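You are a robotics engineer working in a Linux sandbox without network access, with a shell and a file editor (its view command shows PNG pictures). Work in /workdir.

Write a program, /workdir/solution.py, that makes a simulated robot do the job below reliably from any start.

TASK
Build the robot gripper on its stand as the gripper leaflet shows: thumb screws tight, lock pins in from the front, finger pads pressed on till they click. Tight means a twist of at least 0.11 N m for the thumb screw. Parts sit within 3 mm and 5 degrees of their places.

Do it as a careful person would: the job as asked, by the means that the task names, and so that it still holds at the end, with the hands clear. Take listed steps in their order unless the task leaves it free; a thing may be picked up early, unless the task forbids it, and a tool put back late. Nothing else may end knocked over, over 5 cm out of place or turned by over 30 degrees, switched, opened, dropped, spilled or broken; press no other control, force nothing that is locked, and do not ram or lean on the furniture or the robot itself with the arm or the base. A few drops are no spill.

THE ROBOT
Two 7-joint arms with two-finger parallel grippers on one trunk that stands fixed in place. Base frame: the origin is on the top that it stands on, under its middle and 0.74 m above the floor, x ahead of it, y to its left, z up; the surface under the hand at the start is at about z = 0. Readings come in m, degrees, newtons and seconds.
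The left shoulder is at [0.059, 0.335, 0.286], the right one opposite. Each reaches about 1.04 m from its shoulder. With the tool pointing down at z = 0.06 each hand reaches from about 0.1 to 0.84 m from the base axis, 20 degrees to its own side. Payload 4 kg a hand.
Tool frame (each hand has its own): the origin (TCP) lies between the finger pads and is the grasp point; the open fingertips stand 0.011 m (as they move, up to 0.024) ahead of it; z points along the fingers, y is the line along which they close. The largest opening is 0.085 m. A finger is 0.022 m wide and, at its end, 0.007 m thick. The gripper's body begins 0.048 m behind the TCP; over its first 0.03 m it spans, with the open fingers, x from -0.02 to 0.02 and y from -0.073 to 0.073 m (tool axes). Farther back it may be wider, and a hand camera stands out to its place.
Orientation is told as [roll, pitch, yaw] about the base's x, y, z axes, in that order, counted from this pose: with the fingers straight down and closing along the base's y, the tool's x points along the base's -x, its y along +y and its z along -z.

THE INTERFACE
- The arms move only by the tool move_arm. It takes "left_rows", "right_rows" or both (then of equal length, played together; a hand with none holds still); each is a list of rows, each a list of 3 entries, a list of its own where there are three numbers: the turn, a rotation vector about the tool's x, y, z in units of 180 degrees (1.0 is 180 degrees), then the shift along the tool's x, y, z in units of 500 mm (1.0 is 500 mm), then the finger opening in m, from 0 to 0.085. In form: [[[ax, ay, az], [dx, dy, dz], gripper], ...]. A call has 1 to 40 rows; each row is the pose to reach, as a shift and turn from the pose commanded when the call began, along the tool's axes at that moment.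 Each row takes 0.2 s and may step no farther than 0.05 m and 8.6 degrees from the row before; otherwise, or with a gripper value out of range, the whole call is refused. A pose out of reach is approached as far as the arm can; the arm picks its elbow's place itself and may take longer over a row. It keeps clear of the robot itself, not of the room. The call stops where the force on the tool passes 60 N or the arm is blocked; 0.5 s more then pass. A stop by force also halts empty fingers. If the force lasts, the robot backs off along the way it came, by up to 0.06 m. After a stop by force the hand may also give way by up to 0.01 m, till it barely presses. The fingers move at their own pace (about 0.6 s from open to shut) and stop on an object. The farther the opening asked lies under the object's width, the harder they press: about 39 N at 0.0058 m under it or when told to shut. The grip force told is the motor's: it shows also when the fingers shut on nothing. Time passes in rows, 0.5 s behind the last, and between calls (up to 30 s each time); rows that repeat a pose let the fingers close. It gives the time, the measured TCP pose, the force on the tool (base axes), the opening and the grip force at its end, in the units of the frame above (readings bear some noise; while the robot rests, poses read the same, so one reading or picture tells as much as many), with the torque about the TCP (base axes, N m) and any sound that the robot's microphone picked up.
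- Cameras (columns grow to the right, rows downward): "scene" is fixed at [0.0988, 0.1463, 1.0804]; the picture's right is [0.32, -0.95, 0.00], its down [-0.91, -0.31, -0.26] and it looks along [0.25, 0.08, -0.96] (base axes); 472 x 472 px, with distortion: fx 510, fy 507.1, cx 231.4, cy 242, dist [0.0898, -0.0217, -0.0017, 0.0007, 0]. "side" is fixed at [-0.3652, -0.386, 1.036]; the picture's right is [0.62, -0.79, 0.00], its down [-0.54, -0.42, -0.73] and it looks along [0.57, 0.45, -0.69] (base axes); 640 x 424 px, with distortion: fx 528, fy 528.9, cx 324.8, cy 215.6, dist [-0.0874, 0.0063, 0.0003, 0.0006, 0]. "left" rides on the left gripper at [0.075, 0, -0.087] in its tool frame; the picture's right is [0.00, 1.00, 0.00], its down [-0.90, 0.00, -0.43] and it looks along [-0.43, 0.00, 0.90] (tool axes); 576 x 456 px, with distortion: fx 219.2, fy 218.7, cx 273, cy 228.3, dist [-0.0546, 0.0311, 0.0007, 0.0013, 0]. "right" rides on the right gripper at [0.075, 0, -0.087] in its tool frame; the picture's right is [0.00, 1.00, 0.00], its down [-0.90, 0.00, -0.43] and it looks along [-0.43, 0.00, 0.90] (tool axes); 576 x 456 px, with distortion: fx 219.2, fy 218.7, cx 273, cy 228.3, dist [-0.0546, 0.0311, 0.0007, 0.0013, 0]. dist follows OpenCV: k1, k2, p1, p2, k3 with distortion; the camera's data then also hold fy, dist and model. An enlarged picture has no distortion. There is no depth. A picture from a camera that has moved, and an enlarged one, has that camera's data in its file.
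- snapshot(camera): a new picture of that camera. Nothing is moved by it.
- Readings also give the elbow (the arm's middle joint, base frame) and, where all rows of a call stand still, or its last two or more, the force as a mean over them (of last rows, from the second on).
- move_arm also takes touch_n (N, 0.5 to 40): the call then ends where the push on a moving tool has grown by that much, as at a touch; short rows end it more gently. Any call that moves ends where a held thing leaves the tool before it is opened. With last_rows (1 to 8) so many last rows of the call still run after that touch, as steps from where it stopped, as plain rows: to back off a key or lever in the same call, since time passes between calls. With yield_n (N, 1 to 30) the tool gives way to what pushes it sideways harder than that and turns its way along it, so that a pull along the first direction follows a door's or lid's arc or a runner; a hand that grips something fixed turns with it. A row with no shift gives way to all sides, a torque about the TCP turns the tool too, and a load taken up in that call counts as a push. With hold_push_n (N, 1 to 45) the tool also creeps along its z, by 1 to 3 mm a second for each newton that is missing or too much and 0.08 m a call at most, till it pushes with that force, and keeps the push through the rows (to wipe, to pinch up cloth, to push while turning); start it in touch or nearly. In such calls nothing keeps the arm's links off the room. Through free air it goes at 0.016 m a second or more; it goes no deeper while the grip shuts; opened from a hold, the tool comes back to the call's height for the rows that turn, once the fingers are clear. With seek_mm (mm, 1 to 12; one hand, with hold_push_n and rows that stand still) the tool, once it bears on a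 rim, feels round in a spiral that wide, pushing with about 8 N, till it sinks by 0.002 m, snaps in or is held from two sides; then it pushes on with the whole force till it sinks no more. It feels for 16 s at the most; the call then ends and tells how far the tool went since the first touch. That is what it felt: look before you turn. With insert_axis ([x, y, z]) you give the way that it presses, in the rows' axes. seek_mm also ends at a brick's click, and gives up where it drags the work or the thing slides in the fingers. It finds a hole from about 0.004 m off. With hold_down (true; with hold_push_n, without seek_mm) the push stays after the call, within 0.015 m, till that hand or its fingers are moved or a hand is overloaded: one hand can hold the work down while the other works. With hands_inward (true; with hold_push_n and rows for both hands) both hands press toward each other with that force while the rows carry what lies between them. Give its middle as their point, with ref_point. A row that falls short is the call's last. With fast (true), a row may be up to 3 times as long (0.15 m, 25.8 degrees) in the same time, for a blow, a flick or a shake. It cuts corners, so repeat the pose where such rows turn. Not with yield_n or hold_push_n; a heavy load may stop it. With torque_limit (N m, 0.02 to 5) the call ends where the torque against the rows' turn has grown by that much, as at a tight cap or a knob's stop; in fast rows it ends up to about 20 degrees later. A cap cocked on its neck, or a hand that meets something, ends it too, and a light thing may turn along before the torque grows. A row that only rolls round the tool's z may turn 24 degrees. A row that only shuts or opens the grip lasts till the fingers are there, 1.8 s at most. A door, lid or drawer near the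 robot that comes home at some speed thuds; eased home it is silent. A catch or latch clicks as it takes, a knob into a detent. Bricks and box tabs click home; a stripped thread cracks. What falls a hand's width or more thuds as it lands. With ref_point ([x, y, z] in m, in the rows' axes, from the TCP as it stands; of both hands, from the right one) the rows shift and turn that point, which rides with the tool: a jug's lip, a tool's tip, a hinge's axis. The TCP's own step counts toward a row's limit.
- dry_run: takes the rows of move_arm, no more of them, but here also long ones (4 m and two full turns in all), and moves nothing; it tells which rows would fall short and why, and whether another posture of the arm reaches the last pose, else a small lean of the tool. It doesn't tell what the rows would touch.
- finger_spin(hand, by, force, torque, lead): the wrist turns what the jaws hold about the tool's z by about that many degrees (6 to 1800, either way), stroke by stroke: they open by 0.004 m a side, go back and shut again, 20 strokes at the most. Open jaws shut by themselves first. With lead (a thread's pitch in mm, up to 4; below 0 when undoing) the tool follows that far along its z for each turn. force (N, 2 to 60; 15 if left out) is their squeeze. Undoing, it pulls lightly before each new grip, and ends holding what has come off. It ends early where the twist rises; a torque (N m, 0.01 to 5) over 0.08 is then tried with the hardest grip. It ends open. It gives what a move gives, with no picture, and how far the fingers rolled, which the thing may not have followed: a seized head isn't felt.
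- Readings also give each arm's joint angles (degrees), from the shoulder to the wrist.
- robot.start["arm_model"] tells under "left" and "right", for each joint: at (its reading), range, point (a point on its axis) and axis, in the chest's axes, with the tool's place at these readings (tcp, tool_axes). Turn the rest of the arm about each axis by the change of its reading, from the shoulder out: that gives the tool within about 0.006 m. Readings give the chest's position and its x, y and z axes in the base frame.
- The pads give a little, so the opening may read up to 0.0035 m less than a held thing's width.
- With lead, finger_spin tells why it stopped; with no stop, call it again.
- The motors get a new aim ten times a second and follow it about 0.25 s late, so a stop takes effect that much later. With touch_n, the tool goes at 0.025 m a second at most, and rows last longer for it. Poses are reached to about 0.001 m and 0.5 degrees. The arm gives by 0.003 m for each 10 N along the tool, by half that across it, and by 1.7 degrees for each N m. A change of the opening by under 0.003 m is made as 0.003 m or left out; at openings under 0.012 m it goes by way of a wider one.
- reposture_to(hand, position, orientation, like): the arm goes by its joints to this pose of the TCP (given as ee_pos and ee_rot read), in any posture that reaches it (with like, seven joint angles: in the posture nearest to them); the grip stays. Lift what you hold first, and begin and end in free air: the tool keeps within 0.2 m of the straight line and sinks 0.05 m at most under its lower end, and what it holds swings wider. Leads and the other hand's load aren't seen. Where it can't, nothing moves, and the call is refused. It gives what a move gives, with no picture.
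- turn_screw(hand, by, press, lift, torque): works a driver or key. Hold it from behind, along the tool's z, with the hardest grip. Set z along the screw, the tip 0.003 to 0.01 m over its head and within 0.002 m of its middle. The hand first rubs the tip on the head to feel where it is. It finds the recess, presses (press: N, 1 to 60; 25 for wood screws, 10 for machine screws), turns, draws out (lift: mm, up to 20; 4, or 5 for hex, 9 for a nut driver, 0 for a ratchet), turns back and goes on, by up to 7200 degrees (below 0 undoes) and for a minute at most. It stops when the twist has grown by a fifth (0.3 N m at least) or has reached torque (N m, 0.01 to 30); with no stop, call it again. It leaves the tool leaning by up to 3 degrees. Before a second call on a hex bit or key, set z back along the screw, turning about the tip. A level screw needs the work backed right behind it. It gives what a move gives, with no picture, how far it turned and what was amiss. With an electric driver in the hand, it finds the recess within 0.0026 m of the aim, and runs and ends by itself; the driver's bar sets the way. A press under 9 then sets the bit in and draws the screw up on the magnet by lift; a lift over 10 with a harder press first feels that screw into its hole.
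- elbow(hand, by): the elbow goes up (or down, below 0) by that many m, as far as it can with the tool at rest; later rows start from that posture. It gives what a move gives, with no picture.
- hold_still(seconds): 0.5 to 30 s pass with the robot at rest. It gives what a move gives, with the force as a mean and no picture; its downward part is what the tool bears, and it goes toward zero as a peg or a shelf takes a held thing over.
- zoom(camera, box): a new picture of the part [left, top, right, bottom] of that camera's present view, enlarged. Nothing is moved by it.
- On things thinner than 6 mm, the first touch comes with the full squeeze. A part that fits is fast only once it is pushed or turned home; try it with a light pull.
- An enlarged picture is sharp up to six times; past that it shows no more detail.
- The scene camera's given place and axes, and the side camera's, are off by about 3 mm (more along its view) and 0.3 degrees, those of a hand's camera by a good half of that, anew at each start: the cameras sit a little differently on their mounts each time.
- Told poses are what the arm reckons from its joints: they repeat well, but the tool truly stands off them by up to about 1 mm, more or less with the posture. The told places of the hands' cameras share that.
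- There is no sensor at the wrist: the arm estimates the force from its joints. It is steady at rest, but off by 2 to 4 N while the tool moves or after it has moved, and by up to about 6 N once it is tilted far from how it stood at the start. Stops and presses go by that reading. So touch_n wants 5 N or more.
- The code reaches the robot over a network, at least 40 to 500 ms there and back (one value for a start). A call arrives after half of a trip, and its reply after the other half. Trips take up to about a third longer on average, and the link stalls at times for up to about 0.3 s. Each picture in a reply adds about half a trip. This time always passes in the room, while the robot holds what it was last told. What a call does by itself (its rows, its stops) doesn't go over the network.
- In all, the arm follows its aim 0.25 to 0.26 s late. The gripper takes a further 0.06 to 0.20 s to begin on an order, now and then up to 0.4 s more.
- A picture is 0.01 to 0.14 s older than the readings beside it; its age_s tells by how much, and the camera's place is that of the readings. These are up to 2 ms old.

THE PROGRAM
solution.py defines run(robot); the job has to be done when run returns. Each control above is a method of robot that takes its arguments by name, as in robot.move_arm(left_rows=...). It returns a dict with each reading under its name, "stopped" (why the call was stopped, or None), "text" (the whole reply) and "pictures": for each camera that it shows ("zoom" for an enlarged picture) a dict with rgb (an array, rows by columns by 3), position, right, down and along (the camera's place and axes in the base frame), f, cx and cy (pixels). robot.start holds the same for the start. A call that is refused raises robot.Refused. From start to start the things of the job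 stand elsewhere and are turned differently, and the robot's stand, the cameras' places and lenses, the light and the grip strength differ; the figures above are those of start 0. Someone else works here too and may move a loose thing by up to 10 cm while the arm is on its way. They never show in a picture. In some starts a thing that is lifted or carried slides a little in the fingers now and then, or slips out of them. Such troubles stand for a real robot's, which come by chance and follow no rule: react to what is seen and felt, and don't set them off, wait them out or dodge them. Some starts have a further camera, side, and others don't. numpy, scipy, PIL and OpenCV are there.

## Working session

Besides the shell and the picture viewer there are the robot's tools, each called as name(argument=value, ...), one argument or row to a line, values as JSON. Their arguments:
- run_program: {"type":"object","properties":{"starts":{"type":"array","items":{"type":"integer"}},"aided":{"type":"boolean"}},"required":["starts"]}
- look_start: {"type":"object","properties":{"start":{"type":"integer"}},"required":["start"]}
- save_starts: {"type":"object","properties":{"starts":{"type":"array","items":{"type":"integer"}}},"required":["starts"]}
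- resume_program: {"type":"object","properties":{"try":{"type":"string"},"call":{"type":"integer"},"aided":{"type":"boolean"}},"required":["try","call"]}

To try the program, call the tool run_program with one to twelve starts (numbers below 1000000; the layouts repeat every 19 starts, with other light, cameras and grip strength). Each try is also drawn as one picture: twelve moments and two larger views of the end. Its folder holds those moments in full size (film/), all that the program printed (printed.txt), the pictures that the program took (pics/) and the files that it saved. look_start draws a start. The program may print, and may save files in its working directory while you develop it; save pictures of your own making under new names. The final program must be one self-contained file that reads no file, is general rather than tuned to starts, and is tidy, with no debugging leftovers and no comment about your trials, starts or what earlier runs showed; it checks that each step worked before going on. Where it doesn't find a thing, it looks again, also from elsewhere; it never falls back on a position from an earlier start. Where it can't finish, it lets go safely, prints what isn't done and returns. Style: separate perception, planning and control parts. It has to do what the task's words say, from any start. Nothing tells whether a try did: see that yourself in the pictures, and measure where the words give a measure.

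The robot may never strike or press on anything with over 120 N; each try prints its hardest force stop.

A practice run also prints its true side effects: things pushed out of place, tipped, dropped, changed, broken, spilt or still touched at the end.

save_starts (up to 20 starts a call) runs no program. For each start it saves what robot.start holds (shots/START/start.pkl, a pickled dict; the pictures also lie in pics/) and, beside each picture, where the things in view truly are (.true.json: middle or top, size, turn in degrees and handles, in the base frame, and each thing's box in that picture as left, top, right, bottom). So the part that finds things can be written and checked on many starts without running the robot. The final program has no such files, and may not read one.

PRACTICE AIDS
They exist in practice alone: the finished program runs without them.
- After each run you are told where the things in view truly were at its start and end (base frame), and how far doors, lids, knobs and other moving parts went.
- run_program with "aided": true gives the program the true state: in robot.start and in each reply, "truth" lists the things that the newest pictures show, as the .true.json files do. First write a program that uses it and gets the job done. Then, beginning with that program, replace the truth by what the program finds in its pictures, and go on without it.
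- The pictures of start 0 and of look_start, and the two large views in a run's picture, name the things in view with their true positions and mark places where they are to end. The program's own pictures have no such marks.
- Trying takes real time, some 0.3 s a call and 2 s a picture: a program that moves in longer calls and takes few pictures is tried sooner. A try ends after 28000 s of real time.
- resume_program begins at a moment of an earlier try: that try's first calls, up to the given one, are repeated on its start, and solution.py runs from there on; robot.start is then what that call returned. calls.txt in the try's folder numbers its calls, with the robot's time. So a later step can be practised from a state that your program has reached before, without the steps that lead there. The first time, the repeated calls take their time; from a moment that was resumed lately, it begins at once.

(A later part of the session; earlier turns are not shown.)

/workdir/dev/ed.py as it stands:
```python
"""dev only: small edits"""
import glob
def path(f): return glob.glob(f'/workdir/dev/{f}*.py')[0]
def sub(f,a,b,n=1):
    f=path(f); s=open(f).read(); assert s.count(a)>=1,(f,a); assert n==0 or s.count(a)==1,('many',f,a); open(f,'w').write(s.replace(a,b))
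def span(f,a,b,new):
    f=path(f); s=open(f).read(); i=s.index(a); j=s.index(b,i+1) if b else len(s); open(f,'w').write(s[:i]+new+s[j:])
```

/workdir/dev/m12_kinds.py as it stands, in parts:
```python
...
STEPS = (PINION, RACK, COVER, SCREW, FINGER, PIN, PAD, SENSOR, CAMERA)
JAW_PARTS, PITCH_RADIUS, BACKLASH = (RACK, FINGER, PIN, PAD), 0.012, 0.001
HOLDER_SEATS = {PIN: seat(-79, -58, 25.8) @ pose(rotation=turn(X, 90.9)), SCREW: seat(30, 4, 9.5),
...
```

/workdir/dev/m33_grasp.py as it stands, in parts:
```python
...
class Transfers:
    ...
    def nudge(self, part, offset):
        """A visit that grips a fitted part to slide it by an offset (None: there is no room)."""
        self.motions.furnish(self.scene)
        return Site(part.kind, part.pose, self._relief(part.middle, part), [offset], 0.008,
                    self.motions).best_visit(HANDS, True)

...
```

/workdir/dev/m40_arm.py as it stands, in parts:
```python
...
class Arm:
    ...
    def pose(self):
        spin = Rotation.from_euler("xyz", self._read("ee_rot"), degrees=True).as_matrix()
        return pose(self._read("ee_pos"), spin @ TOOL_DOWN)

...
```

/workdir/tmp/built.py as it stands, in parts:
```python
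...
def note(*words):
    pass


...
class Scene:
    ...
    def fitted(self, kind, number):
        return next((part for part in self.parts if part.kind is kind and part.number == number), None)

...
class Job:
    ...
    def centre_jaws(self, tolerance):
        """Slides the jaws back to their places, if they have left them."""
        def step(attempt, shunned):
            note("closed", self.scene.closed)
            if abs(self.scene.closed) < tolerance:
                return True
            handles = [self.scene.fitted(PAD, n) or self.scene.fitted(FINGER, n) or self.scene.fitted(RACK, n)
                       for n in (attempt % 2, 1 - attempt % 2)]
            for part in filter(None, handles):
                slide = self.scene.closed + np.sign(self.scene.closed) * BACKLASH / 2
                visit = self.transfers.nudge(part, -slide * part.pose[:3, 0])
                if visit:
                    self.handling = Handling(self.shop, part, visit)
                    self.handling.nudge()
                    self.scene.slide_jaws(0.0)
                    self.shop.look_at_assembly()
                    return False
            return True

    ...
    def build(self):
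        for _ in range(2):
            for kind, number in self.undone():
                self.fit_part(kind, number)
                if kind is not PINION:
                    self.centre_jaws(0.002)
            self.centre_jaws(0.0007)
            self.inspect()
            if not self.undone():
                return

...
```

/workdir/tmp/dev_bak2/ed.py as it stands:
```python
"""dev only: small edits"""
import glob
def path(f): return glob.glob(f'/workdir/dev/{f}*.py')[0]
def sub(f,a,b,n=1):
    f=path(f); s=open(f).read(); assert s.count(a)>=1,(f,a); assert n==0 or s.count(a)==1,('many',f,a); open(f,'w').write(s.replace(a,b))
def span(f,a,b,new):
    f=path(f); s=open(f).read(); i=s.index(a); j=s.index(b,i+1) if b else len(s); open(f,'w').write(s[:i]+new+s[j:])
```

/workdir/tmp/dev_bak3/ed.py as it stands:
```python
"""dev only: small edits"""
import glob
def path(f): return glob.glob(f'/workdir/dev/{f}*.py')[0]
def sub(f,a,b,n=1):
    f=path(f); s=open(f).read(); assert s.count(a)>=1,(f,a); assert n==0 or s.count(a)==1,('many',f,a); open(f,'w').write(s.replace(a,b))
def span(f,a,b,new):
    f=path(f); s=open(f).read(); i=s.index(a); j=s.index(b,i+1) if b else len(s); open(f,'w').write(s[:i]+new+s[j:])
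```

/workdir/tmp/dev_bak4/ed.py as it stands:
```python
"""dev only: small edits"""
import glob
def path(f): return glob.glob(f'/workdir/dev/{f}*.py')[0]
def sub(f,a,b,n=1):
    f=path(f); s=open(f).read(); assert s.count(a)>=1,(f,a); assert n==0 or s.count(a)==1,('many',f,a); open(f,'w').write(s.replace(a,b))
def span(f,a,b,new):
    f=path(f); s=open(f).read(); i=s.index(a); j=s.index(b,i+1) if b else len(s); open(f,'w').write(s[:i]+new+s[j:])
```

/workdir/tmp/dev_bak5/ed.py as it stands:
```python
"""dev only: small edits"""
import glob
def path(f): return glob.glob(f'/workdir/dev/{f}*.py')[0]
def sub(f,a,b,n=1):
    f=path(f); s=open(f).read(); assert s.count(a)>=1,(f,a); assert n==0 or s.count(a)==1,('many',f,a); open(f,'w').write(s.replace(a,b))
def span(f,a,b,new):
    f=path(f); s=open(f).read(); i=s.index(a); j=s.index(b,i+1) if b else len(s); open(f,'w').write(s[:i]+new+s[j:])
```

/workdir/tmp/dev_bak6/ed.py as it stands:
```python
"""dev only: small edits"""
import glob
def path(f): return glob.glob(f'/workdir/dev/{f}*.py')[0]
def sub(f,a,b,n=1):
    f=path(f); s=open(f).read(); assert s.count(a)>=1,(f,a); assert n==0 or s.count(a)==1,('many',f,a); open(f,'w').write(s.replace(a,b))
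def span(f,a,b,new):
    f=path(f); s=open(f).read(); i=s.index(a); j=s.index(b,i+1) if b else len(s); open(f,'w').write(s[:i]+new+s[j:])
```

```bash
cd /workdir; grep -n 'closed' runs/039_start87/log.txt | cut -c1-140; for r in runs/039_start*; do echo $r $(grep 'closed' $r/log.txt | tail -1 | cut -c1-100); done; sed -n 1,330p dev/m22_scene.py
```

```text
294:  * closed 0.0003876
353:  * closed 0.0001504
422:  * closed -7.972e-05
512:  * closed 0.0005403
604:  * closed 0.0009055
671:  * closed 0.0007413
738:  * closed 0.0007788
812:  * closed 0.0003908
884:  * closed 9.368e-05
958:  * closed -0.001081
1024:  * closed -0.0009856
1083:  * closed -0.0009731
1143:  * closed -0.00103
1315:  * closed -0.001061
1316:  * closed -0.001061
1345:  * closed -6.822e-05
runs/039_start84 dev mont.py pics runs shots show.py solution.py start0 tmp closed 0.0005598
runs/039_start86 dev mont.py pics runs shots show.py solution.py start0 tmp closed 0.0004196
runs/039_start87 dev mont.py pics runs shots show.py solution.py start0 tmp closed -6.822e-05
runs/039_start88 dev mont.py pics runs shots show.py solution.py start0 tmp closed 0.0005643
runs/039_start89 dev mont.py pics runs shots show.py solution.py start0 tmp closed 0.000291
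runs/039_start92 dev mont.py pics runs shots show.py solution.py start0 tmp closed 0.0004956
runs/039_start93 dev mont.py pics runs shots show.py solution.py start0 tmp closed 0.0003713
runs/039_start99 dev mont.py pics runs shots show.py solution.py start0 tmp closed 0.0004997
from m21_search import *
# ---8<---
SURE, LIKELY = 0.6, 0.4


class Part:
    """One part; once it is fitted, it has the number of its seat. clicked tells that it was heard to snap on."""

    def __init__(self, kind, T):
        self.kind, self.pose, self.number, self.clicked = kind, T, None, False

    @property
    def middle(self):
        return place(self.pose, self.kind.shape.middle)


class Seat:
    """A place that a part is put into: an offset from the pose of a shape that can be measured.

    host is the part that has this shape, if it is one; push is the force with which it goes home.
    """

    def __init__(self, shape, base, offset, push, host=None):
        self.shape, self.base, self.offset, self.push, self.host = shape, base, offset, push, host

    @property
    def pose(self):
        return self.base @ self.offset

    def holds(self, part):
        """Whether a part is in this place, wholly or partly."""
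        offset = inverse(self.pose) @ part.pose
        return (np.hypot(*offset[:2, 3]) < 0.005 and -0.004 < offset[2, 3] < part.kind.travel
                and angle(offset[:3, 2], Z) < 15)


class Scene:
    """All that has been found on the bench.

    closed tells how far the jaws have slid inward; refuted holds the parts that weren't where they seemed to be.
    """

    def __init__(self, robot_stand):
        self.robot_stand, self.housing, self.leaflet, self.boards, self.parts = robot_stand, None, None, [], []
        self.closed, self.refuted = 0.0, []

    def things(self, without=(), board=BOARD):
        """(shape, pose) pairs of all that is known, but for some parts."""
        fixed = [(self.robot_stand, pose()), (HOUSING, self.housing), (LEAFLET, self.leaflet),
                 *[(board, T) for T in self.boards], *[(CRADLE, T) for T in self.boards[:1]]]
        return ([(shape, T) for shape, T in fixed if T is not None]
                + [(part.kind.shape, part.pose) for part in self.parts if part not in without])

    def near(self, point, reach, without=()):
        return [(shape, T) for shape, T in self.things(without)
                if np.linalg.norm(place(T, shape.middle) - point) < reach + shape.radius]

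    @property
    def area(self):
        """The part of the bench that belongs to this job: middle and half size."""
        return self.housing[:2, 3] + [0, 0.04], np.array([0.38, 0.55])

    def missing(self, kind):
        return len(kind.seats) - sum(part.kind is kind for part in self.parts)

    def loose(self, kind):
        return [part for part in self.parts if part.kind is kind and part.number is None]

    def fitted(self, kind, number):
        return next((part for part in self.parts if part.kind is kind and part.number == number), None)

    def home(self, kind, number):
        """The pose of a fitted part, as the jaws stand now."""
        if kind is PINION:
            return self.housing @ kind.seats[0] @ pose(rotation=turn(Z, np.degrees(self.closed / PITCH_RADIUS)))
        return self.housing @ pose(X * self.closed * (1 - 2 * number) * (kind in JAW_PARTS)) @ kind.seats[number]

    def slide_jaws(self, closed):
        self.closed = closed
        for part in self.parts:
            if part.number is not None:
                part.pose = self.home(part.kind, part.number)

    def seat(self, kind, number):
        """One of the places where a kind of part belongs."""
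        host = kind.host and self.fitted(kind.host, number % len(kind.host.seats))
        shape, base = (host.kind.shape, host.pose) if host else (HOUSING, self.housing)
        return Seat(shape, base, inverse(base) @ self.home(kind, number), kind.push, host)

    def holders(self, kind):
        """The places on the boards that are made to hold a kind of part."""
        if kind is CAMERA:
            return [Seat(CRADLE, board, offset, 0) for board in self.boards[:1] for offset in CRADLE_SEATS]
        return [Seat(HOLDERS, board, HOLDER_SEATS[kind], 0) for board in self.boards if kind in (PIN, SCREW, SENSOR)]

    def holder_of(self, part):
        return next((holder for holder in self.holders(part.kind) if holder.holds(part)), None)

    def find_housing(self, overheads):
        found = search(HOUSING, fixture_stances(HOUSING_TOP, range(-30, 31, 3)), overheads,
                       (np.array([0.35, 0.1]), np.array([0.35, 0.7])), 1, self.things())
        if found and found[0].score > 0.5:
            self.housing = found[0].pose

    def find_fixtures(self, overheads):
        """Measures the housing better and looks for the boards and the leaflet, if they aren't known yet."""
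        self.housing = fit(HOUSING, self.housing, views_of(HOUSING, self.housing, overheads, 8),
                           (2, 2, 0.02, 0.02, 0.02, 1)).pose
        if len(self.boards) < 2:
            found = search(BOARD, fixture_stances(0, range(-46, 47, 2)), overheads, self.area,
                           2 - len(self.boards), self.things())
            self.boards = sorted(self.boards + [s.pose for s in found if s.score > LIKELY], key=lambda T: T[1, 3])
        if self.leaflet is None:
            behind = self.housing[:2, 3] + [0.22, 0], np.array([0.16, 0.3])
            found = search(LOWEST_PANELS, fixture_stances(0, range(-30, 31)), overheads, behind, 1, self.things())
            if found and found[0].score > 0.3:
                slides = np.array([found[0].pose @ pose(x * X) for x in np.arange(-0.2, 0.2, 0.002)])
                self.leaflet = slides[np.argmax(sum(o.without([]).rate(LOWEST_PANELS, slides) for o in overheads))]

    def forget(self, part):
        self.parts = [other for other in self.parts if other is not part]
        self.refuted.append(part)

    def unclaimed(self, kind, T):
        return all(overlap(kind.shape, T, part.kind.shape, part.pose) < 0.15 for part in self.parts)

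    def settled(self, kind, T):
        """A measured pose raised out of the bench or board (None: it is too deep to be true).

        The cover, whose faces are alike, counts as lying face up.
        """
        if kind is COVER and T[2, 2] < 0:
            T = T @ pose(2 * COVER.shape.middle, turn(X, 180))
        lowest = min(place(T, kind.shape.corners), key=lambda corner: corner[2])
        floor = BOARD_TOP * (self.board_under(lowest) is not None and lowest[2] > BOARD_TOP / 2)
        return shifted(T, Z * max(0.0, floor - lowest[2])) if lowest[2] > -0.008 else None

    def accept(self, kind, sightings, least):
        """Adds the best sightings as missing parts; one counts less where such a part has been refuted."""
        def merit(s):
            middle = place(s.pose, kind.shape.middle)
            return s.score - 0.1 * sum(part.kind is kind and np.linalg.norm(part.middle - middle) < 0.015
                                       for part in self.refuted)

        for s in sorted(sightings, key=merit, reverse=True):
            T = self.settled(kind, s.pose)
            if merit(s) > least and self.missing(kind) and T is not None and self.unclaimed(kind, T):
                self.parts.append(Part(kind, T))
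                note("found", kind.name, s.score, T)

    def find_in_holders(self, overheads):
        for (kind, held_at), board in itertools.product(HOLDER_SEATS.items(), self.boards):
            guess = board @ held_at
            views = views_of(kind.shape, guess, overheads)
            if views and self.missing(kind):
                self.accept(kind, [fit(kind.shape, guess, views, (1.5, 1.5, 0.5, 1, 1, 1), None,
                                       self.near(guess[:3, 3], 0.05), 1.5 * MM)], 0.45)

    def find_in_seats(self, kind, views):
        for number in range(len(kind.seats)):
            part = Part(kind, self.home(kind, number))
            if self.missing(kind) and not self.fitted(kind, number) and self.misfit(part, number, views) is not None:
                self.parts.append(part)

    def find_loose(self, kind, overheads, area, rounds=2, on_housing=False):
        """Adds the kind's parts that are seen for sure and gives the doubtful finds.

        The first round tries the usual ways to lie, the second all steady ones, the third any way.
        """
        doubtful, level = [], HOUSING_TOP if on_housing else 0.004
        for ups in kind.ways_to_lie[:rounds]:
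            if ups and self.missing(kind):
                others = [(shape, T) for shape, T in self.things(board=HOLDERS)
                          if not (on_housing and shape in (HOUSING, COVER.shape))]
                found = search(kind.shape, stances_of(kind, ups, overheads[0].cell, level), overheads, area,
                               self.missing(kind) + 1, others, (-14 if on_housing else -4, 22), 5)
                self.accept(kind, found, SURE)
                doubtful += found
        return [s for s in distinct(kind.shape, doubtful) if self.unclaimed(kind, s.pose)]

    def measure(self, shape, T, views, spread, without=(), reach=2 * MM):
        """Fits a thing anew, with all else that is known hiding it."""
        others = [(s, P) for s, P in self.near(place(T, shape.middle), shape.radius + 0.08, without) if P is not T]
        return fit(shape, T, views, spread, None, others, reach)

    def measure_seat(self, seat, views, without=()):
        spread = (1, 1, 0.6, 0.5, 0.5, 1) if seat.host else (1, 1, 0.6, 0.1, 0.1, 0.3)
        found = views and self.measure(seat.shape, seat.base, views, spread, [*without, seat.host], 1.5 * MM)
        if found and found.edges > 0.4:
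            seat.base = found.pose

    def remeasure(self, part, views, reach=2.5 * MM):
        """Corrects a loose part's pose from close pictures; false if they don't show it there."""
        kind, held = part.kind, self.holder_of(part)
        found = self.measure(kind.shape, part.pose, views, (2, 2, 1, 2, 2, 4), [part], reach)
        level = kind.levelled(found.pose, 9)
        if held:
            straight = self.measure(kind.shape, part.pose, views, (2, 2, 1, 0.3, 0.3, 0.3), [part], reach)
            found = straight if straight.score > found.score - 0.1 else found
        elif level is not None:
            flat = self.measure(kind.shape, level, views, (2, 2, 1, 0.05, 0.05, 4), [part], 1 * MM)
            found = flat if flat.score > found.score - 0.04 else found
        newest = self.measure(kind.shape, found.pose, views[-1:], (0.7, 0.7, 0.7, 1, 1, 1), [part], 1 * MM)
        there = found.score > 0.45 and (newest.edges > 0.35 or newest.seen < 0.15)
        if there:
            part.pose = found.pose
        return there

    def board_under(self, point):
        """The number of the board that lies under a point (None: there is none)."""
        return next((n for n, T in enumerate(self.boards)
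                     if np.all(np.abs(place(inverse(T), point)[:2]) < BOARD.corners.max(0)[:2])), None)

    def follow_board(self, number, overheads):
        """Finds a board anew about its old place, and moves the parts on it along."""
        old = self.boards[number]
        riders = [part for part in self.parts if part.number is None and self.board_under(part.middle) == number]
        stances = fixture_stances(0, heading(old[:3, 1]) + np.arange(-16, 17, 2))
        found = search(BOARD, stances, overheads, (old[:2, 3], np.full(2, 0.05)), 1,
                       [(shape, T) for shape, T in self.things(riders) if T is not old])
        if found and found[0].score > 0.5:
            self.boards[number] = found[0].pose
            note("board", found[0].score, found[0].pose @ inverse(old), apart(found[0].pose, old))
            for part in riders:
                part.pose = found[0].pose @ inverse(old) @ part.pose

    def board_drag(self, point, view, drag):
        """How far the board at a point has gone along with a drag."""
        board = min(self.boards, key=lambda T: np.linalg.norm(T[:3, 3] - point))
        fits = [fit(BOARD, shifted(board, drag * share), [view], (3, 3, 0.1, 0.02, 0.02, 2), pose(point), (), 3 * MM)
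                for share in (0, 0.5, 1)]
        best = max(fits, key=lambda s: s.edges + 0.15 * (s is fits[0]))
        return (place(best.pose @ inverse(board), point) - point) @ unit(drag)

    def anchored(self, view):
        """A picture of the housing, its camera moved so that it shows the housing just where that is known to be."""
        found = self.measure(HOUSING, self.housing, [view], (1.5, 1.5, 1, 0.1, 0.1, 0.3))
        return view.moved(self.housing @ inverse(found.pose)) if found.edges > 0.4 else view

    def measure_jaws(self, views):
        """Finds how far the jaws have slid, from the topmost parts on them."""
        shifts = []
        for number in (0, 1):
            part = self.fitted(FINGER, number) or self.fitted(RACK, number)
            if part and not any(self.seat(FINGER, number).holds(finger) for finger in self.loose(FINGER)):
                guesses = [part.pose @ pose(X * shift * MM) for shift in (0, 3, -3, 6, -6)]
                found = fit_from_many(part.kind.shape, guesses, views, (3, 0.3, 0.5, 1, 1, 1), part.pose,
                                      self.near(part.middle, 0.1, [part]), 1.5 * MM, 0.5)
                if found.edges > 0.4:
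                    shifts.append((place(found.pose, part.kind.shape.middle) - part.middle) @ part.pose[:3, 0])
        if shifts:
            self.slide_jaws(self.closed + np.mean(shifts))

    def misfit(self, part, number, views):
        """How a part stands off its seat, in the seat's frame; None if it isn't seen there."""
        kind, home = part.kind, self.home(part.kind, number)
        lifts = [pose(Z * height) for height in np.arange(0, kind.travel + 0.004, 0.004)]
        slides = {RACK: [pose(X * shift * MM) for shift in (0, 3, -3)],
                  PINION: [pose(rotation=turn(Z, yaw)) for yaw in (0, 10, -10)]}.get(kind, [pose()])
        others = self.near(home[:3, 3], kind.shape.radius + 0.1, [part])
        found = max((fit(kind.shape, home @ lift @ slide, views, (2 if kind is RACK else 0.7, 0.7, 3, 1.5, 1.5, 4),
                         home @ lift, others, 1.5 * MM) for lift in lifts for slide in slides), key=lambda s: s.score)
        note("seated", kind.name, found.edges, found.paint, found.seen)
        if found.edges < 0.55 or found.paint < 0.5:
            return None
        part.pose = kind.most_like(found.pose, home)
        return inverse(home) @ part.pose


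class Hold:
    """A picture of a part in the fingers, with the tool's pose and the things that may hide the part.

    held is the part's pose in the tool's frame.
    """

    def __init__(self, shape, held, view, tool, others):
        self.shape, self.held, self.view, self.tool, self.others = shape, held, view, tool, others

    @property
    def pose(self):
        return self.tool @ self.held

    def matches(self, before):
        """Whether most of the part's cross edges lie about its outline just as they did in an earlier picture."""
        eye = place(inverse(self.pose), self.view.eye)
        chosen = self.shape.edges_facing(eye)
        for hold in (before, self):
            chosen = chosen[hold.view.open_to(place(hold.pose, self.shape.edges[chosen, :3]), hold.others)]
        if len(chosen) < 6:
            return False
        points, along, weight = self.shape.outline(eye, chosen)
        (old, was, _), (new, now, way) = (
            hold.view.matches(place(hold.pose, points), along @ hold.pose[:3, :3].T, 0.8 * MM) for hold in (before, self))
        weight = weight * (way @ self.view.camera[:3, 1]) ** 2
        both = saturate(np.minimum(was[:, :, None], now[:, None])) * (np.abs(old[:, :, None] - new[:, None]) < 0.25 * MM)
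        note("like", weight @ both.max((1, 2)) / max(weight @ saturate(was).max(1), 4.0))
        return weight @ both.max((1, 2)) > 0.7 * max(weight @ saturate(was).max(1), 4.0)

    def _fit(self, guesses, spread, reach):
        return fit_from_many(self.shape, [self.tool @ guess for guess in guesses], [self.view], spread,
                             self.tool @ pose((0, 0, 0.012)), self.others, reach, 0.8)

    def refine(self):
        """Corrects the pose of a part that sits about as expected."""
        found = self._fit([self.held], (0.5, 0.15, 0.4, 0.25, 0.8, 0.25), 0.8 * MM)
        self.held = inverse(self.tool) @ found.pose
        return found.score

    def follow(self, before):
        """Finds the pose of a part that has slid since an earlier picture; false if it isn't seen."""
        pivot = pose((0, 0, 0.012))
        guesses = [pose((x * MM, 0, z * MM)) @ pivot @ pose(rotation=turn(Y, a)) @ inverse(pivot) @ self.held
                   for a in (0, 12, -12, 25, -25) for x, z in ((0, 0), (0, 4), (4, 0), (-4, 0), (0, -4), (0, 9))]
        score = self.refine()
        if self.matches(before):
            return True
        slid = self._fit(guesses, (4, 0.3, 4, 1, 10, 1), 3 * MM)
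        if slid.score > max(0.35, score + 0.05):
            self.held = inverse(self.tool) @ slid.pose
        return max(score, slid.score) > 0.35
```

```bash
cd /workdir; for r in runs/039_start* runs/038_start* runs/037_start*; do echo "$r" $(grep '\* closed' $r/log.txt | awk '{printf "%.2f ", $3*1000}'); done; ls runs/039_start87; sed -n '/^def finger_shape/,/^def pin_shape/p' dev/m11_parts.py
```

```text
runs/039_start84 -0.79 -1.05 -1.40 -0.56 0.56 0.68 0.20 0.72 0.95 0.61 0.66 0.68 0.65 0.56 0.56
runs/039_start86 0.03 -0.16 -0.37 -0.18 0.41 0.32 0.16 0.18 0.15 0.49 0.59 0.59 0.49 0.42 0.42
runs/039_start87 0.39 0.15 -0.08 0.54 0.91 0.74 0.78 0.39 0.09 -1.08 -0.99 -0.97 -1.03 -1.06 -1.06 -0.07
runs/039_start88 -0.03 -0.10 -0.01 0.67 0.91 0.47 2.14 0.70 0.71 0.57 0.61 0.62 0.65 0.60 0.56 0.56
runs/039_start89 1.59 1.39 1.43 1.71 1.70 1.79 1.32 2.01 0.97 1.13 1.10 1.31 1.31 1.27 1.25 1.25 0.29
runs/039_start92 0.54 0.47 0.44 1.15 1.60 1.30 1.53 1.23 1.19 1.12 1.12 1.15 1.13 0.95 0.95 0.50
runs/039_start93 -1.07 -0.39 -0.37 0.47 1.02 0.88 0.95 0.90 1.23 1.20 1.20 1.17 1.15 1.19 1.19 0.37
runs/039_start99 -1.52 -1.57 -1.78 -0.03 0.82 0.84 0.98 0.68 0.71 0.76 1.07 0.84 0.69 1.15 1.15 0.50
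runs/038_start76 1.95 1.29 0.62 1.27 1.42 1.00 2.10 0.67 0.53 0.51 1.33 1.51 1.49 1.43 1.58 1.58 1.09 0.12
runs/038_start81 -0.45 -0.53 -0.60 0.36 1.09 1.40 1.27 1.56 1.65 1.76 1.85 1.89 1.83 1.64 1.64 0.74 0.33
runs/037_start63 0.50 3.12 0.76 0.65 1.34 1.32 1.24 1.26 0.56 0.37 0.15 -0.04 0.12 0.15 0.08 0.08
runs/037_start65 1.10 4.67 0.57 0.68 1.25
runs/037_start66 -0.24 -0.42 -0.24 0.29 0.83 1.19 0.68 0.92 1.23 1.03 1.13 1.13 1.19 1.14 1.14 0.69
runs/037_start69 -1.51 -1.67 -1.64 0.89 1.53 1.55 1.11 1.70 1.67 1.93 2.14 1.01 0.99 1.04 0.91 0.91 0.61
runs/037_start77 -1.08 -1.21 -1.25 0.32 0.69 0.23 1.01 1.70 1.25 1.62 1.82 1.77 1.79 1.70 1.70 0.69
runs/037_start80 -0.90 -1.06 -0.91 0.01 0.41 -0.00 0.41 0.75 0.41 0.75 0.86 0.87 0.50 0.86 0.86 -0.05
built.py
calls.txt
dump
film
film.png
log.txt
ov
pics
printed.txt
solution.py
state_194.pkl
state_229.pkl
state_271.pkl
state_329.pkl
state_392.pkl
state_432.pkl
state_471.pkl
state_515.pkl
state_558.pkl
state_58.pkl
state_603.pkl
state_641.pkl
state_676.pkl
state_712.pkl
state_93.pkl
def finger_shape():
    """A finger: origin under its socket, cranked toward x."""
    shank = np.vstack([block(19.6, 18.8, (24.3, 24.4)), block((8.4, 21.5), 18.8, (45, 50.2))])
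    return Shape([Solid(block(22, 25.8, (0, 24.4)), "steel", 1.8), Solid(shank, "steel", 0.5),
                  Solid(block((11, 18.9), 13.9, (50.2, 68.3)), "steel", 1.4),
                  Solid(block(12.5, 16.5, (0, 19)), "hole"),
                  Solid(cross_rod(5.4, (-12.9, 12.9), (0, 9.5)), "hole")])


def pin_shape():
```

```bash
cd /workdir; cp -r dev tmp/dev_bak7; cat > tmp/e7.py <<'EOF'
import sys; sys.path.insert(0,'/workdir/dev')
from ed import *
sub('m12','JAW_PARTS, PITCH_RADIUS, BACKLASH = (RACK, FINGER, PIN, PAD), 0.012, 0.001',
 'JAW_PARTS, PITCH_RADIUS, BACKLASH, FINGER_PLAY = (RACK, FINGER, PIN, PAD), 12 * MM, 0.9 * MM, 0.45 * MM')
sub('m22','''    def slide_jaws(self, closed):
''','''    @property
    def rack_shift(self):
        """How far the racks stand inward of their places; fingers lean inward on them by their play."""
        return self.closed - FINGER_PLAY * bool(self.fitted(FINGER, 0))

    def slide_jaws(self, closed):
''')
sub('m50','''            note("closed", self.scene.closed)
            if abs(self.scene.closed) < tolerance:
                return True
''','''            shift = self.scene.rack_shift
            note("closed", shift)
            if abs(shift) < tolerance:
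                return True
''')
sub('m50','''                slide = self.scene.closed + np.sign(self.scene.closed) * BACKLASH / 2
                visit = self.transfers.nudge(part, -slide * part.pose[:3, 0])
''','''                visit = self.transfers.nudge(part, -(shift + np.sign(shift) * BACKLASH) * part.pose[:3, 0])
''')
sub('m50','self.scene.slide_jaws(0.0)','self.scene.slide_jaws(self.scene.closed - shift)')
sub('m50','self.centre_jaws(0.0007)','self.centre_jaws(0.0005)')
EOF
python tmp/e7.py; grep -n BACKLASH dev/m*.py; grep -n '^!!' runs/039_start86/log.txt runs/039_start84/log.txt | cut -c1-170; cat dev/lg
```

```text
dev/m12_kinds.py:119:JAW_PARTS, PITCH_RADIUS, BACKLASH, FINGER_PLAY = (RACK, FINGER, PIN, PAD), 12 * MM, 0.9 * MM, 0.45 * MM
dev/m50_job.py:149:                visit = self.transfers.nudge(part, -(shift + np.sign(shift) * BACKLASH) * part.pose[:3, 0])
runs/039_start86/log.txt:813:!! Looking again: the finger pad isn't where it was.
runs/039_start86/log.txt:1055:!! Trying again: the left arm was stopped on its way (stopped (left hand): the held thing left the tool; the commanded pose is now the measu
runs/039_start86/log.txt:1056:!! Looking again: the sensor has slipped out of the fingers.
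runs/039_start86/log.txt:1100:!! Trying again: the right hand didn't get where it should (None).
runs/039_start86/log.txt:1121:!! Looking again: the sensor didn't stay where it was laid.
runs/039_start86/log.txt:1377:!! The gripper is built.
runs/039_start84/log.txt:99:!! Trying again: the right hand was stopped on its way out (stopped in row 2 (right hand): the held thing left the tool; the commanded pose is
runs/039_start84/log.txt:100:!! Looking again: the pinion has slipped out of the fingers.
runs/039_start84/log.txt:134:!! Looking again: the pinion isn't where it was.
runs/039_start84/log.txt:448:!! Looking again: the thumb screw didn't stay where it was laid.
runs/039_start84/log.txt:1299:!! The gripper is built.
#!/bin/bash
# usage: lg run_dir [from-pattern] [to-pattern] : the log without plain moves (ALL=1: everything, FIT=1: with fits)
f=/workdir/runs/$1/log.txt
awk -v a="${2:-.}" -v b="${3:-ZZZZ}" '$0~a&&!on{on=1;print;next} on&&$0~b{exit} on' $f | grep -Ev '^#[0-9]+ zoom' | if [ -n "$ALL" ]; then cat; elif [ -n "$FIT" ]; then grep -E '^(==|!!|  \* [^ls]|  \* seek|  \* like 0.[0-7]|  \. |Trace|  File|[a-zA-Z])|STOP|hold_| fing [lr] |REFUSED|ound|click|thud'; else grep -E '^(==|!!|  \* [^ls]|  \* seek|  \* like 0.[0-7]|  \. .* e=0\.[0-5]|  \. held (None|.*True)|Trace|[a-zA-Z])|STOP|hold_| fing [lr] |REFUSED|ound|click|thud'; fi | cut -c1-${W:-190}
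```

```bash
cd /workdir; cat dev/m40_arm.py dev/m41_hands.py
```

```text
from m33_grasp import *
# ---8<---
# ============================================================================
# Control
# ============================================================================


class Arm:
    """One arm with its gripper and camera, driven by the robot's calls."""

    WIDEST, WHOLE = 0.085, (60, 0, 516, 361)

    def __init__(self, robot, hand):
        self.robot, self.hand, self.reading = robot, hand, robot.start
        self.opening, self.mount, self.aim, self.snaps = self.WIDEST, NOMINAL_MOUNT, self.pose, 0
        first = robot.start["pictures"][hand]
        self.size, self.f = np.array(first["rgb"].shape[1::-1]), first["f"]
        self.centre = np.array([first["cx"], first["cy"]])

    def _read(self, name):
        return np.array(self.reading[f"{self.hand}_{name}"], float)

    @property
    def pose(self):
        spin = Rotation.from_euler("xyz", self._read("ee_rot"), degrees=True).as_matrix()
        return pose(self._read("ee_pos"), spin @ TOOL_DOWN)

    @property
    def posture(self):
        return self._read("joint angles")

    @property
    def width(self):
        return float(self._read("width"))

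    @property
    def force(self):
        return self._read("force")

    def _call(self, control, **arguments):
        try:
            return control(**arguments)
        except self.robot.Refused as refusal:
            raise Trouble(f"a call was refused ({refusal})") from refusal

    def _note(self, reading, aim=None):
        """Keeps a reply and the pose that the next call's rows will count from; true if it got to its aim."""
        self.reading = reading
        self.snaps += "snap" in reading["text"] or "click" in reading["text"]
        followed = aim is not None and not reading["stopped"] and "out of reach" not in reading["text"]
        distance, degrees = apart(self.pose, aim if followed else self.pose)
        arrived = followed and distance < 3 * MM and degrees < 2
        self.aim = aim if arrived or (followed and np.linalg.norm(self.force) > 5) else self.pose
        return arrived

    def _play(self, poses, **options):
        """One call whose rows are these poses."""
        rows = [[(rotvec(T[:3, :3]) / np.pi).round(7).tolist(), (T[:3, 3] / 0.5).round(7).tolist(), self.opening]
                for T in inverse(self.aim) @ np.array(poses)]
        reading = self._call(self.robot.move_arm, **{f"{self.hand}_rows": rows}, **options)
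        return self._note(reading, None if "hold_push_n" in options else poses[-1])

    def try_move(self, *poses, step=0.04, **options):
        """Goes through poses in straight lines; false if it was stopped or fell short."""
        rows = []
        for a, b in itertools.pairwise([self.aim, *poses]):
            distance, degrees = apart(a, b)
            count = int(max(distance / step, degrees / 7)) + 1
            rows += [between(a, b, (n + 1) / count) for n in range(count)]
        return all(self._play(rows[first:first + 40], **options) for first in range(0, len(rows), 40))

    def move(self, *poses, **options):
        if not self.try_move(*poses, **options):
            raise Trouble(f"the {self.hand} hand didn't get where it should ({self.reading['stopped']})")

    def leave(self, *poses, **options):
        """Goes through poses that lead away from the work, as far as the arm gets."""
        if not self.try_move(*poses, **options) and self.reading["stopped"]:
            raise Trouble(f"the {self.hand} hand was stopped on its way out ({self.reading['stopped']})")

    def rise(self, height=CRUISE):
        self.leave(cruising(self.aim, height))

    def set_opening(self, opening):
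        self.opening = float(np.clip(opening, 0, self.WIDEST))
        self._play([self.aim])

    def press(self, direction, force):
        """Pushes along a direction by short stretches till something snaps or the force is reached; then eases off."""
        snaps, start = self.snaps, self.aim
        for n in range(1, 16):
            self.try_move(shifted(start, n * 0.003 * direction), step=0.0008)
            note("press", (self.pose[:3, 3] - start[:3, 3]) @ direction, -self.force @ direction, self.snaps)
            if self.snaps > snaps or -self.force @ direction > force or self.reading["stopped"]:
                break
        lag = (self.aim[:3, 3] - self.pose[:3, 3]) @ direction
        self.try_move(shifted(self.aim, -lag * direction), step=0.002)

    def seek(self, direction, force):
        """Pushes along a direction and feels round for the way in.

        A closing touch makes the measured pose the commanded one again.
        """
        self._play([self.aim] * 5, hold_push_n=force, seek_mm=2, insert_axis=(direction @ self.aim[:3, :3]).tolist())
        if not self.reading["stopped"]:
            self.try_move(shifted(self.aim, 0.006 * direction), step=0.001, touch_n=3)

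    def reposture(self, T, posture):
        """Goes to a pose by the joints; false if the robot knows no way there."""
        angles = Rotation.from_matrix(T[:3, :3] @ TOOL_DOWN).as_euler("xyz", degrees=True)
        try:
            reading = self.robot.reposture_to(hand=self.hand, position=T[:3, 3].tolist(),
                                              orientation=angles.tolist(), like=posture.tolist())
        except self.robot.Refused:
            return False
        if not self._note(reading, T):
            raise Trouble(f"the {self.hand} arm was stopped on its way ({reading['stopped']})")
        return True

    def spin(self, degrees, **options):
        self._note(self._call(self.robot.finger_spin, hand=self.hand, by=degrees, **options))
        return self.reading["text"]

    def picture(self, box):
        return self._call(self.robot.zoom, camera=self.hand, box=[int(round(n)) for n in box])["pictures"]["zoom"]

    def view(self, box, held=()):
        """An enlarged part of the camera's picture; held are (shape, pose in the tool's frame) pairs."""
        gap = max(0.0, self.width - 1.5 * MM * (self.opening < self.width - 2 * MM))
        blockers = [(shape, self.pose @ T) for shape, T in [(hand_shape(gap), pose()), *held]]
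        return View(self.picture(box), self.pose @ self.mount, blockers)

    def box_round(self, points, margin=0.0):
        """The part of the camera's picture that shows points with a margin, in the picture's proportions."""
        seen = place(inverse(self.pose @ self.mount), points)
        depth = np.maximum(seen[:, 2:], 0.03)
        pixels, extra = self.centre + self.f * seen[:, :2] / depth, self.f * margin / depth
        low, high = (pixels - extra).min(0), (pixels + extra).max(0)
        half = self.size / 2 * np.clip(((high - low) / self.size).max(), 1 / 6, 1)
        middle = np.clip((low + high) / 2, half, self.size - half)
        return np.r_[middle - half, middle + half]

    def view_of(self, shape, T, margin=0.004, held=()):
        return self.view(self.box_round(place(T, shape.corners), margin), held)

    def has_in_sight(self, point):
        """Whether the camera sees a point past the hand itself."""
        x, y, z = place(inverse(self.pose @ self.mount), point)
        return abs(x) < z and -0.85 * z < y < 0.1 * z

    def calibrate(self):
        """Finds from the open pads how the camera sits on the tool."""
        pads = np.vstack([solid.corners for solid in pad_solids(self.width)])
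        for margin in (0.004, 0.008, 0.012):
            picture = self.picture(self.box_round(place(self.pose, pads), margin))
            axes = np.array([picture["right"], picture["down"], picture["along"]]).T
            told = pose(NOMINAL_MOUNT[:3, 3], Rotation.from_matrix(self.pose[:3, :3].T @ axes).as_matrix())
            found = camera_mount(picture, told, self.width)
            self.mount = told if found is None else found
            if found is not None:
                return
from m40_arm import *
# ---8<---
SEAT_FRAME = Shape([Solid(block(60, 60, (-10, 30)), "steel")])
ASSEMBLY_FRAME = Shape([Solid(np.vstack([block(148, (-48, 27), (-33, 25)), block(56, 20, (70, 78))]), "steel")])


class Workshop:
    """Both arms at the bench: getting about, and looking for things."""

    SURVEY = [(0.135, 0.38), (-0.115, 0.38), (-0.115, 0.14), (0.135, 0.14),
              (0.135, -0.1), (-0.115, -0.1), (-0.115, -0.34), (0.135, -0.34)]
    TILES = [(117 + 152 * i, 10 + 120 * j, 277 + 152 * i, 136 + 120 * j) for i in (0, 1) for j in (0, 1)]

    def __init__(self, robot):
        self.arms = {hand: Arm(robot, hand) for hand in HANDS}
        self.motions = Motions(robot.start)
        self.scene = Scene(self.motions.stand)
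        self.in_use = HANDS[0]

    @property
    def postures(self):
        return {hand: arm.posture for hand, arm in self.arms.items()}

    def travel(self, arm, posture, T=None, load=NO_LOAD):
        """Takes an arm to a posture; a stretch that the robot won't go by its joints is gone in rows."""
        joints = self.motions.arms[arm.hand]
        stages = [arm.posture, *self.motions.transit(arm.hand, arm.posture, posture, arm.width, load)]
        for start, end in itertools.pairwise(stages):
            *way, last = joints.forward(Motions.sweep(start, end))[2][1:]
            last = T if T is not None and end is stages[-1] else last
            if not arm.reposture(last, end):
                arm.move(*way, last)
                arm.reposture(last, end)

    def park(self, arm):
        waiting = np.r_[Motions.WAITING[:6], np.clip(arm.posture[6], -150, 150)]
        if np.abs(waiting - arm.posture).max() > 8:
            self.travel(arm, waiting)

    def lift_hands(self):
        """Opens each hand that is down at the work a little, and draws it back and up."""
        for arm in self.arms.values():
            if arm.pose[2, 3] < CRUISE - 0.01:
                arm.set_opening(max(arm.opening, arm.width + 0.005 * (arm.opening < arm.width - 0.002)))
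                back = arm.aim @ pose((0, 0, -Visit.BACK))
                arm.try_move(back, cruising(back), step=0.02)

    def bring(self, hand, T, posture, load=NO_LOAD):
        """Takes a hand to a pose, once the other is out of the way."""
        self.park(self.arms[other_hand(hand)])
        self.travel(self.arms[hand], posture, T, load)
        self.in_use = hand
        return self.arms[hand]

    def find_stand(self):
        """Looks for the housing from where the hands are, then from higher up and to both sides."""
        for arm in self.arms.values():
            arm.calibrate()
        for yaw in (0, 25, -50):
            overheads = []
            for arm in self.arms.values():
                if yaw:
                    arm.move(pose(arm.pose[:3, 3] + 0.04 * Z, turn(Z, yaw) @ arm.pose[:3, :3]))
                overheads.append(Overhead([arm.view((x, 20, x + 300, 257)) for x in (0, 276)], 2 * MM))
            self.scene.find_housing(overheads)
            if self.scene.housing is not None:
                return
        raise Trouble("the housing on its stand isn't found")

    def survey(self, yaw=0):
        """Pictures of the whole workplace from above, in groups that share an eye."""
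        self.motions.furnish(self.scene)
        groups = []
        for offset in self.SURVEY:
            station = self.motions.station(HANDS if offset[1] > 0 else HANDS[::-1],
                                           self.scene.housing[:2, 3] + offset, yaw)
            if station:
                arm = self.bring(*station)
                arm.set_opening(Arm.WIDEST)
                groups.append([arm.view(tile) for tile in self.TILES])
        return groups

    def look_round(self, point, radius, cell=MM):
        """Overheads of a place from two sides."""
        self.motions.furnish(self.scene)
        toward = heading(point - [0.05, 0, 0])
        rim = point + radius * np.array([X, Y, -X, -Y])
        sights = [turn(Z, toward + yaw) @ [np.sin(lean), 0, -np.cos(lean)]
                  for lean in (0.35, 0.15) for yaw in (50, -70, 170, -10, 110, -130)]
        overheads = []
        for sight in sights:
            found = self.motions.viewpoint(self.postures, point, sight, max(0.26, 2.4 * radius))
            if found:
                arm = self.bring(*found)
                arm.set_opening(Arm.WIDEST)
                overheads.append(Overhead([arm.view(arm.box_round(rim, 0.01))], cell))
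            if len(overheads) == 2:
                break
        return overheads

    def look_at_assembly(self):
        """Two pictures of the housing from its front, with the jaws measured in them."""
        self.motions.furnish(self.scene)
        point, views = place(self.scene.housing, (0, -0.01, 0.012)), []
        for sides in ((35, 55, 15, 80, 110), (-35, -55, -15, -80, -110)):
            sights = (self.scene.housing[:3, :3] @ turn(Z, yaw) @ turn(X, lean) @ -Z for lean in (35, 22) for yaw in sides)
            found = next(filter(None, (self.motions.viewpoint(self.postures, point, sight, 0.25) for sight in sights)), None)
            if found:
                arm = self.bring(*found)
                arm.set_opening(Arm.WIDEST)
                views.append(self.scene.anchored(arm.view_of(ASSEMBLY_FRAME, self.scene.housing)))
        if not views:
            raise Trouble("no hand can look at the housing")
        self.scene.measure_jaws(views)
        return views

    def find_near(self, kind, point, radius):
        """Looks closely for missing parts of a kind about a point; gives the doubtful finds."""
        overheads = self.look_round(np.r_[point[:2], 0.02], radius + kind.shape.radius)
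        area = point[:2], np.full(2, radius)
        return self.scene.find_loose(kind, overheads, area, 3 if radius < 0.05 else 2) if overheads else []

    def find_on_housing(self, kind):
        """Looks for missing parts of a kind in their seats and lying on the housing; gives the doubtful finds."""
        self.scene.find_in_seats(kind, self.look_at_assembly())
        point = self.scene.housing[:3, 3]
        overheads = self.look_round(point, 0.08 + kind.shape.radius) if self.scene.missing(kind) else []
        area = point[:2], np.array([0.045, 0.08])
        return self.scene.find_loose(kind, overheads, area, 3, True) if overheads else []

    def follow_up(self, kind, leads):
        """Looks closely at the best leads; gives the finds that remain doubtful."""
        doubtful = []
        for lead in leads[:3]:
            if self.scene.missing(kind) and lead.score > 0.22:
                doubtful += self.find_near(kind, place(lead.pose, kind.shape.middle), 0.025)
        return doubtful

    def take_stock(self, yaw=0, earlier=None):
        """Surveys the bench and looks for all that is still missing; earlier holds doubtful finds by kind."""
        groups = self.survey(yaw)
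        self.scene.find_fixtures([Overhead(views, 3 * MM) for views in groups])
        overheads = [Overhead(views, MM) for views in groups]
        self.scene.find_in_holders(overheads)
        leads = {kind: self.scene.find_loose(kind, overheads, self.scene.area)
                 for kind in (COVER, PAD, SENSOR, PIN, PINION, CAMERA, FINGER, RACK, SCREW)}
        for kind in leads:
            self.scene.accept(kind, self.follow_up(kind, leads[kind]) + (earlier or {}).get(kind, []), 0.48)

    def find_again(self, part):
        """Forgets where a part was and looks for it: about that place, at the housing, then on the whole bench."""
        kind, point, doubtful = part.kind, part.middle, []
        self.scene.forget(part)
        board = self.scene.board_under(point)
        if board is not None:
            self.scene.follow_board(board, self.look_round(self.scene.boards[board][:3, 3], BOARD.radius, 2 * MM))
        places = [lambda: self.follow_up(kind, self.find_near(kind, point, 0.12)), lambda: self.find_on_housing(kind)]
        for look in places[::-1] if np.linalg.norm((point - self.scene.housing[:3, 3])[:2]) < 0.07 else places:
            doubtful += look() if self.scene.missing(kind) else []
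        if self.scene.missing(kind):
            self.take_stock(180, {kind: doubtful})
```

```bash
cd /workdir; sed -n 1040,1125p runs/039_start86/log.txt | grep -v 'zoom' | cut -c1-200
```

```text
#656 move l n1 d29.7 g23  > 281.7 -172.6 82.4 | 0.3 0.6 -157.4 F -1.1 1.3 0.3 w23.5  
#657 move l n8 d30.0 g23 touch=8 > 281.3 -172.0 51.3 | 0.2 0.6 -157.4 F 0.2 0.8 0.7 w23.5  
  . sensor n=3 e=0.84 p=0.95 s=0.82 by <-0.11 -0.83 0.85 | -1.3 0.0 0.0>
  . sensor n=3 e=0.82 p=0.95 s=0.82 by <-0.08 0.08 0.71 | -0.0 0.0 0.0>
  . sensor n=1 e=0.83 p=0.95 s=0.82 by <-0.02 -0.11 0.11 | 0.1 -0.0 -0.0>
#659 move l n1 d0.7 g23  > 281.4 -172.1 51.8 | 0.3 0.6 -157.4 F 0.2 0.7 0.8 w23.5  
#660 move l n1 d0.0 g0  > 281.3 -172.1 51.7 | 0.2 0.6 -157.4 F 0.2 0.7 0.7 w12.1  
#662 move l n4 d21.0 g0 touch=25 > 282.1 -172.2 73.6 | 0.3 0.6 -157.4 F -1.2 1.0 -0.9 w12.1  
  * like 0.8221
  . held <-0.19 0.01 -0.10 | -0.0 -0.2 -0.0>
#664 move l n2 d60.1 g0  > 281.9 -171.9 133.2 | 0.2 0.6 -157.4 F 0.4 0.1 -0.6 w12.1  
#665 repo l   > 301.8 -117.4 166.5 | -0.3 0.2 136.3 F -1.6 2.7 -0.4 w0.0 q=[62, 34, 0, 86, 0, 60, -18] heard: thud stopped (left hand): the held thing left the tool
!! Trying again: the left arm was stopped on its way (stopped (left hand): the held thing left the tool; the commanded pose is now the measured one).
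!! Looking again: the sensor has slipped out of the fingers.
#666 move l n1 d0.0 g0  > 301.9 -117.5 166.9 | -0.3 0.2 136.3 F -1.6 2.8 -0.4 w0.0  
#667 move l n5 d60.0 g0  > 301.4 -117.7 226.7 | -0.3 0.3 136.3 F -1.4 -0.5 -2.3 w0.0  
#668 repo l   > 145.8 -75.0 271.1 | -18.8 0.8 88.9 F -0.7 1.1 0.6 w0.0 q=[89, 16, -4, 98, 22, 67, -10] 
#669 move l n1 d0.0 g85  > 146.1 -75.2 270.9 | -18.8 0.7 88.9 F -0.7 1.2 0.5 w84.7  
#671 repo l   > 198.0 24.0 255.1 | 19.2 15.0 152.3 F -1.7 0.2 -0.2 w84.7 q=[58, -7, 1, 129, -16, 37, -15] 
#672 move l n1 d0.0 g85  > 198.4 24.2 254.9 | 19.1 15.0 152.7 F -0.3 1.0 -0.6 w84.7  
  * board 0.9439 <2.00 -0.76 -0.04 | -0.0 -0.0 0.0> (np.float64(0.0021516403450031166), np.float64(0.03853903548810558))
#674 repo l   > 214.9 -87.3 266.7 | -17.9 -0.8 89.2 F -1.2 1.1 0.3 w84.7 q=[80, 19, -2, 94, 20, 66, 1] 
#675 move l n1 d0.0 g85  > 214.9 -86.9 266.7 | -17.9 -0.8 89.3 F -1.2 1.1 0.2 w84.7  
#677 repo l   > 248.4 6.4 247.8 | 18.8 16.5 152.5 F -3.1 0.7 -1.7 w84.7 q=[57, -1, 6, 125, -19, 35, -6] 
#678 move l n1 d0.0 g85  > 248.4 6.2 247.6 | 18.7 16.5 152.4 F -3.1 0.6 -1.7 w84.7  
  * found sensor 0.7147 <302.59 -104.96 14.13 | 80.8 40.1 22.9>
== plan sensor right w=12.0 tilt 46>45 to=seat grip <0.00 -22.07 37.43 | -100.8 100.8 41.8> 0.9s
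#680 repo l   > 398.7 328.7 791.7 | 13.5 64.2 -165.1 F -1.4 0.7 -0.9 w84.7 q=[0, -20, 0, 60, 0, 75, -6] 
#681 repo r   > 364.8 -155.9 219.5 | -16.6 43.0 -60.6 F -1.4 1.2 -3.0 w85.1 q=[5, 34, 0, 94, -28, 89, 132] 
#682 move r n1 d0.0 g23  > 364.8 -155.9 219.4 | -16.6 43.0 -60.6 F -1.5 1.1 -2.8 w23.1  
#683 move r n4 d142.0 g23  > 364.8 -155.4 77.4 | -16.7 43.5 -60.7 F -2.4 -0.4 -1.6 w23.1  
  . sensor n=1 e=0.73 p=0.96 s=1.00 by <-0.69 0.17 -1.98 | 0.9 0.4 0.3>
  . sensor n=1 e=0.75 p=0.92 s=0.99 by <0.00 -0.05 -0.06 | 0.2 0.0 0.1>
#685 move r n1 d31.5 g23  > 347.0 -142.5 56.0 | -16.4 44.4 -60.3 F -2.3 -1.0 -1.5 w23.1  
#686 move r n8 d30.0 g23 touch=8 > 328.9 -129.1 35.7 | -16.4 44.4 -60.3 F -1.3 0.2 -2.1 w23.1  
  . sensor n=2 e=0.74 p=0.96 s=0.98 by <0.01 0.08 -0.01 | 1.3 -0.1 0.5>
  . sensor n=1 e=0.72 p=0.83 s=0.98 by <-0.01 -0.14 0.00 | 0.1 0.0 0.1>
#688 move r n1 d0.9 g23  > 329.3 -129.4 34.8 | -15.9 45.5 -60.5 F -1.4 0.3 -1.3 w23.1  
#689 move r n1 d0.0 g0  > 329.2 -129.5 34.9 | -16.0 45.5 -60.5 F -2.0 -0.3 -0.6 w9.9  
#691 move r n4 d20.0 g0 touch=25 > 329.2 -129.3 54.3 | -15.9 45.5 -60.5 F -1.2 -0.2 -2.2 w9.9  
  * like 0.9583
  . held <0.16 0.01 0.04 | -0.0 0.2 0.0>
#693 move r n2 d62.8 g0  > 329.8 -129.1 118.2 | -15.9 45.4 -60.5 F -1.8 -0.5 -2.7 w9.9  
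#694 repo r   > 303.8 -1.9 219.6 | -0.3 -45.1 0.0 F -0.6 1.2 3.7 w9.9 q=[84, 19, -1, 123, 61, 55, 50] 
  * like 0.8487
  . housing n=1 e=0.88 p=1.00 s=0.28 by <0.70 -0.41 0.10 | -0.1 -0.0 0.1>
#697 move r n3 d115.3 g0  > 305.3 -2.6 110.6 | -0.1 -46.2 -0.4 F -0.6 0.8 18.8 w9.9  
!! Trying again: the right hand didn't get where it should (None).
#698 move r n3 d115.3 g0  > 303.6 -3.2 219.0 | -0.1 -45.2 0.2 F -0.3 0.9 2.3 w9.9  
#699 repo r   > 102.7 178.3 127.4 | -0.1 -45.5 -179.9 F -3.4 0.6 -1.9 w9.9 q=[62, 52, -2, 78, -39, 78, -45] 
  * like 0.7749
#701 move r n2 d46.3 g0  > 102.2 178.3 81.3 | 0.0 -45.5 -179.9 F -4.0 -0.2 -2.0 w9.9  
  * like 0.3958
  * like 0.809
  . held <-0.27 0.07 -0.11 | -0.0 -0.3 -0.0>
#703 move r n13 d37.7 g0 touch=8 > 102.1 178.6 43.6 | 0.0 -45.5 -179.9 F -1.8 -0.2 -0.8 w9.9  
#704 move r n7 d8.0 g0 touch=5 > 102.2 179.2 36.0 | 0.0 -45.5 -179.9 F -2.5 -0.5 0.2 w9.9  
#705 move r n1 d0.0 g23  > 102.2 179.1 35.9 | 0.0 -45.5 -179.9 F -2.8 -0.5 -0.7 w22.9  
#707 move r n3 d20.0 g23  > 117.0 178.4 50.1 | 0.0 -45.5 -179.9 F -3.7 -0.2 -2.0 w22.9  
#708 move r n2 d40.0 g23  > 145.2 177.9 77.8 | 0.0 -45.5 -179.9 F -2.4 1.3 -0.9 w22.9  
#710 move r n4 d142.3 g23  > 145.0 178.5 219.1 | -0.2 -45.3 -179.9 F -1.5 0.8 -2.7 w22.9  
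  . sensor n=2 e=0.44 p=0.83 s=1.00 by <-0.81 1.21 -0.36 | -0.5 0.4 -2.0>
  . sensor n=2 e=0.31 p=0.71 s=1.00 by <0.17 2.22 -1.36 | 0.0 0.0 0.6>
  . sensor n=1 e=0.51 p=0.79 s=1.00 by <-0.11 -0.31 -0.95 | -0.1 0.2 0.5>
!! Looking again: the sensor didn't stay where it was laid.
#711 repo r   > 75.6 110.5 270.9 | -15.6 -4.7 -179.2 F -1.4 1.3 -1.5 w22.9 q=[82, 10, -1, 105, -8, 50, -79] 
#712 move r n1 d0.0 g85  > 75.5 110.5 270.6 | -15.6 -4.7 -179.2 F -1.4 1.4 -1.4 w85.1  
#714 repo r   > 396.5 -2.0 535.9 | -40.1 3.2 141.3 F -0.8 0.9 1.3 w85.1 q=[41, -5, -1, 83, -4, 62, -78] 
```

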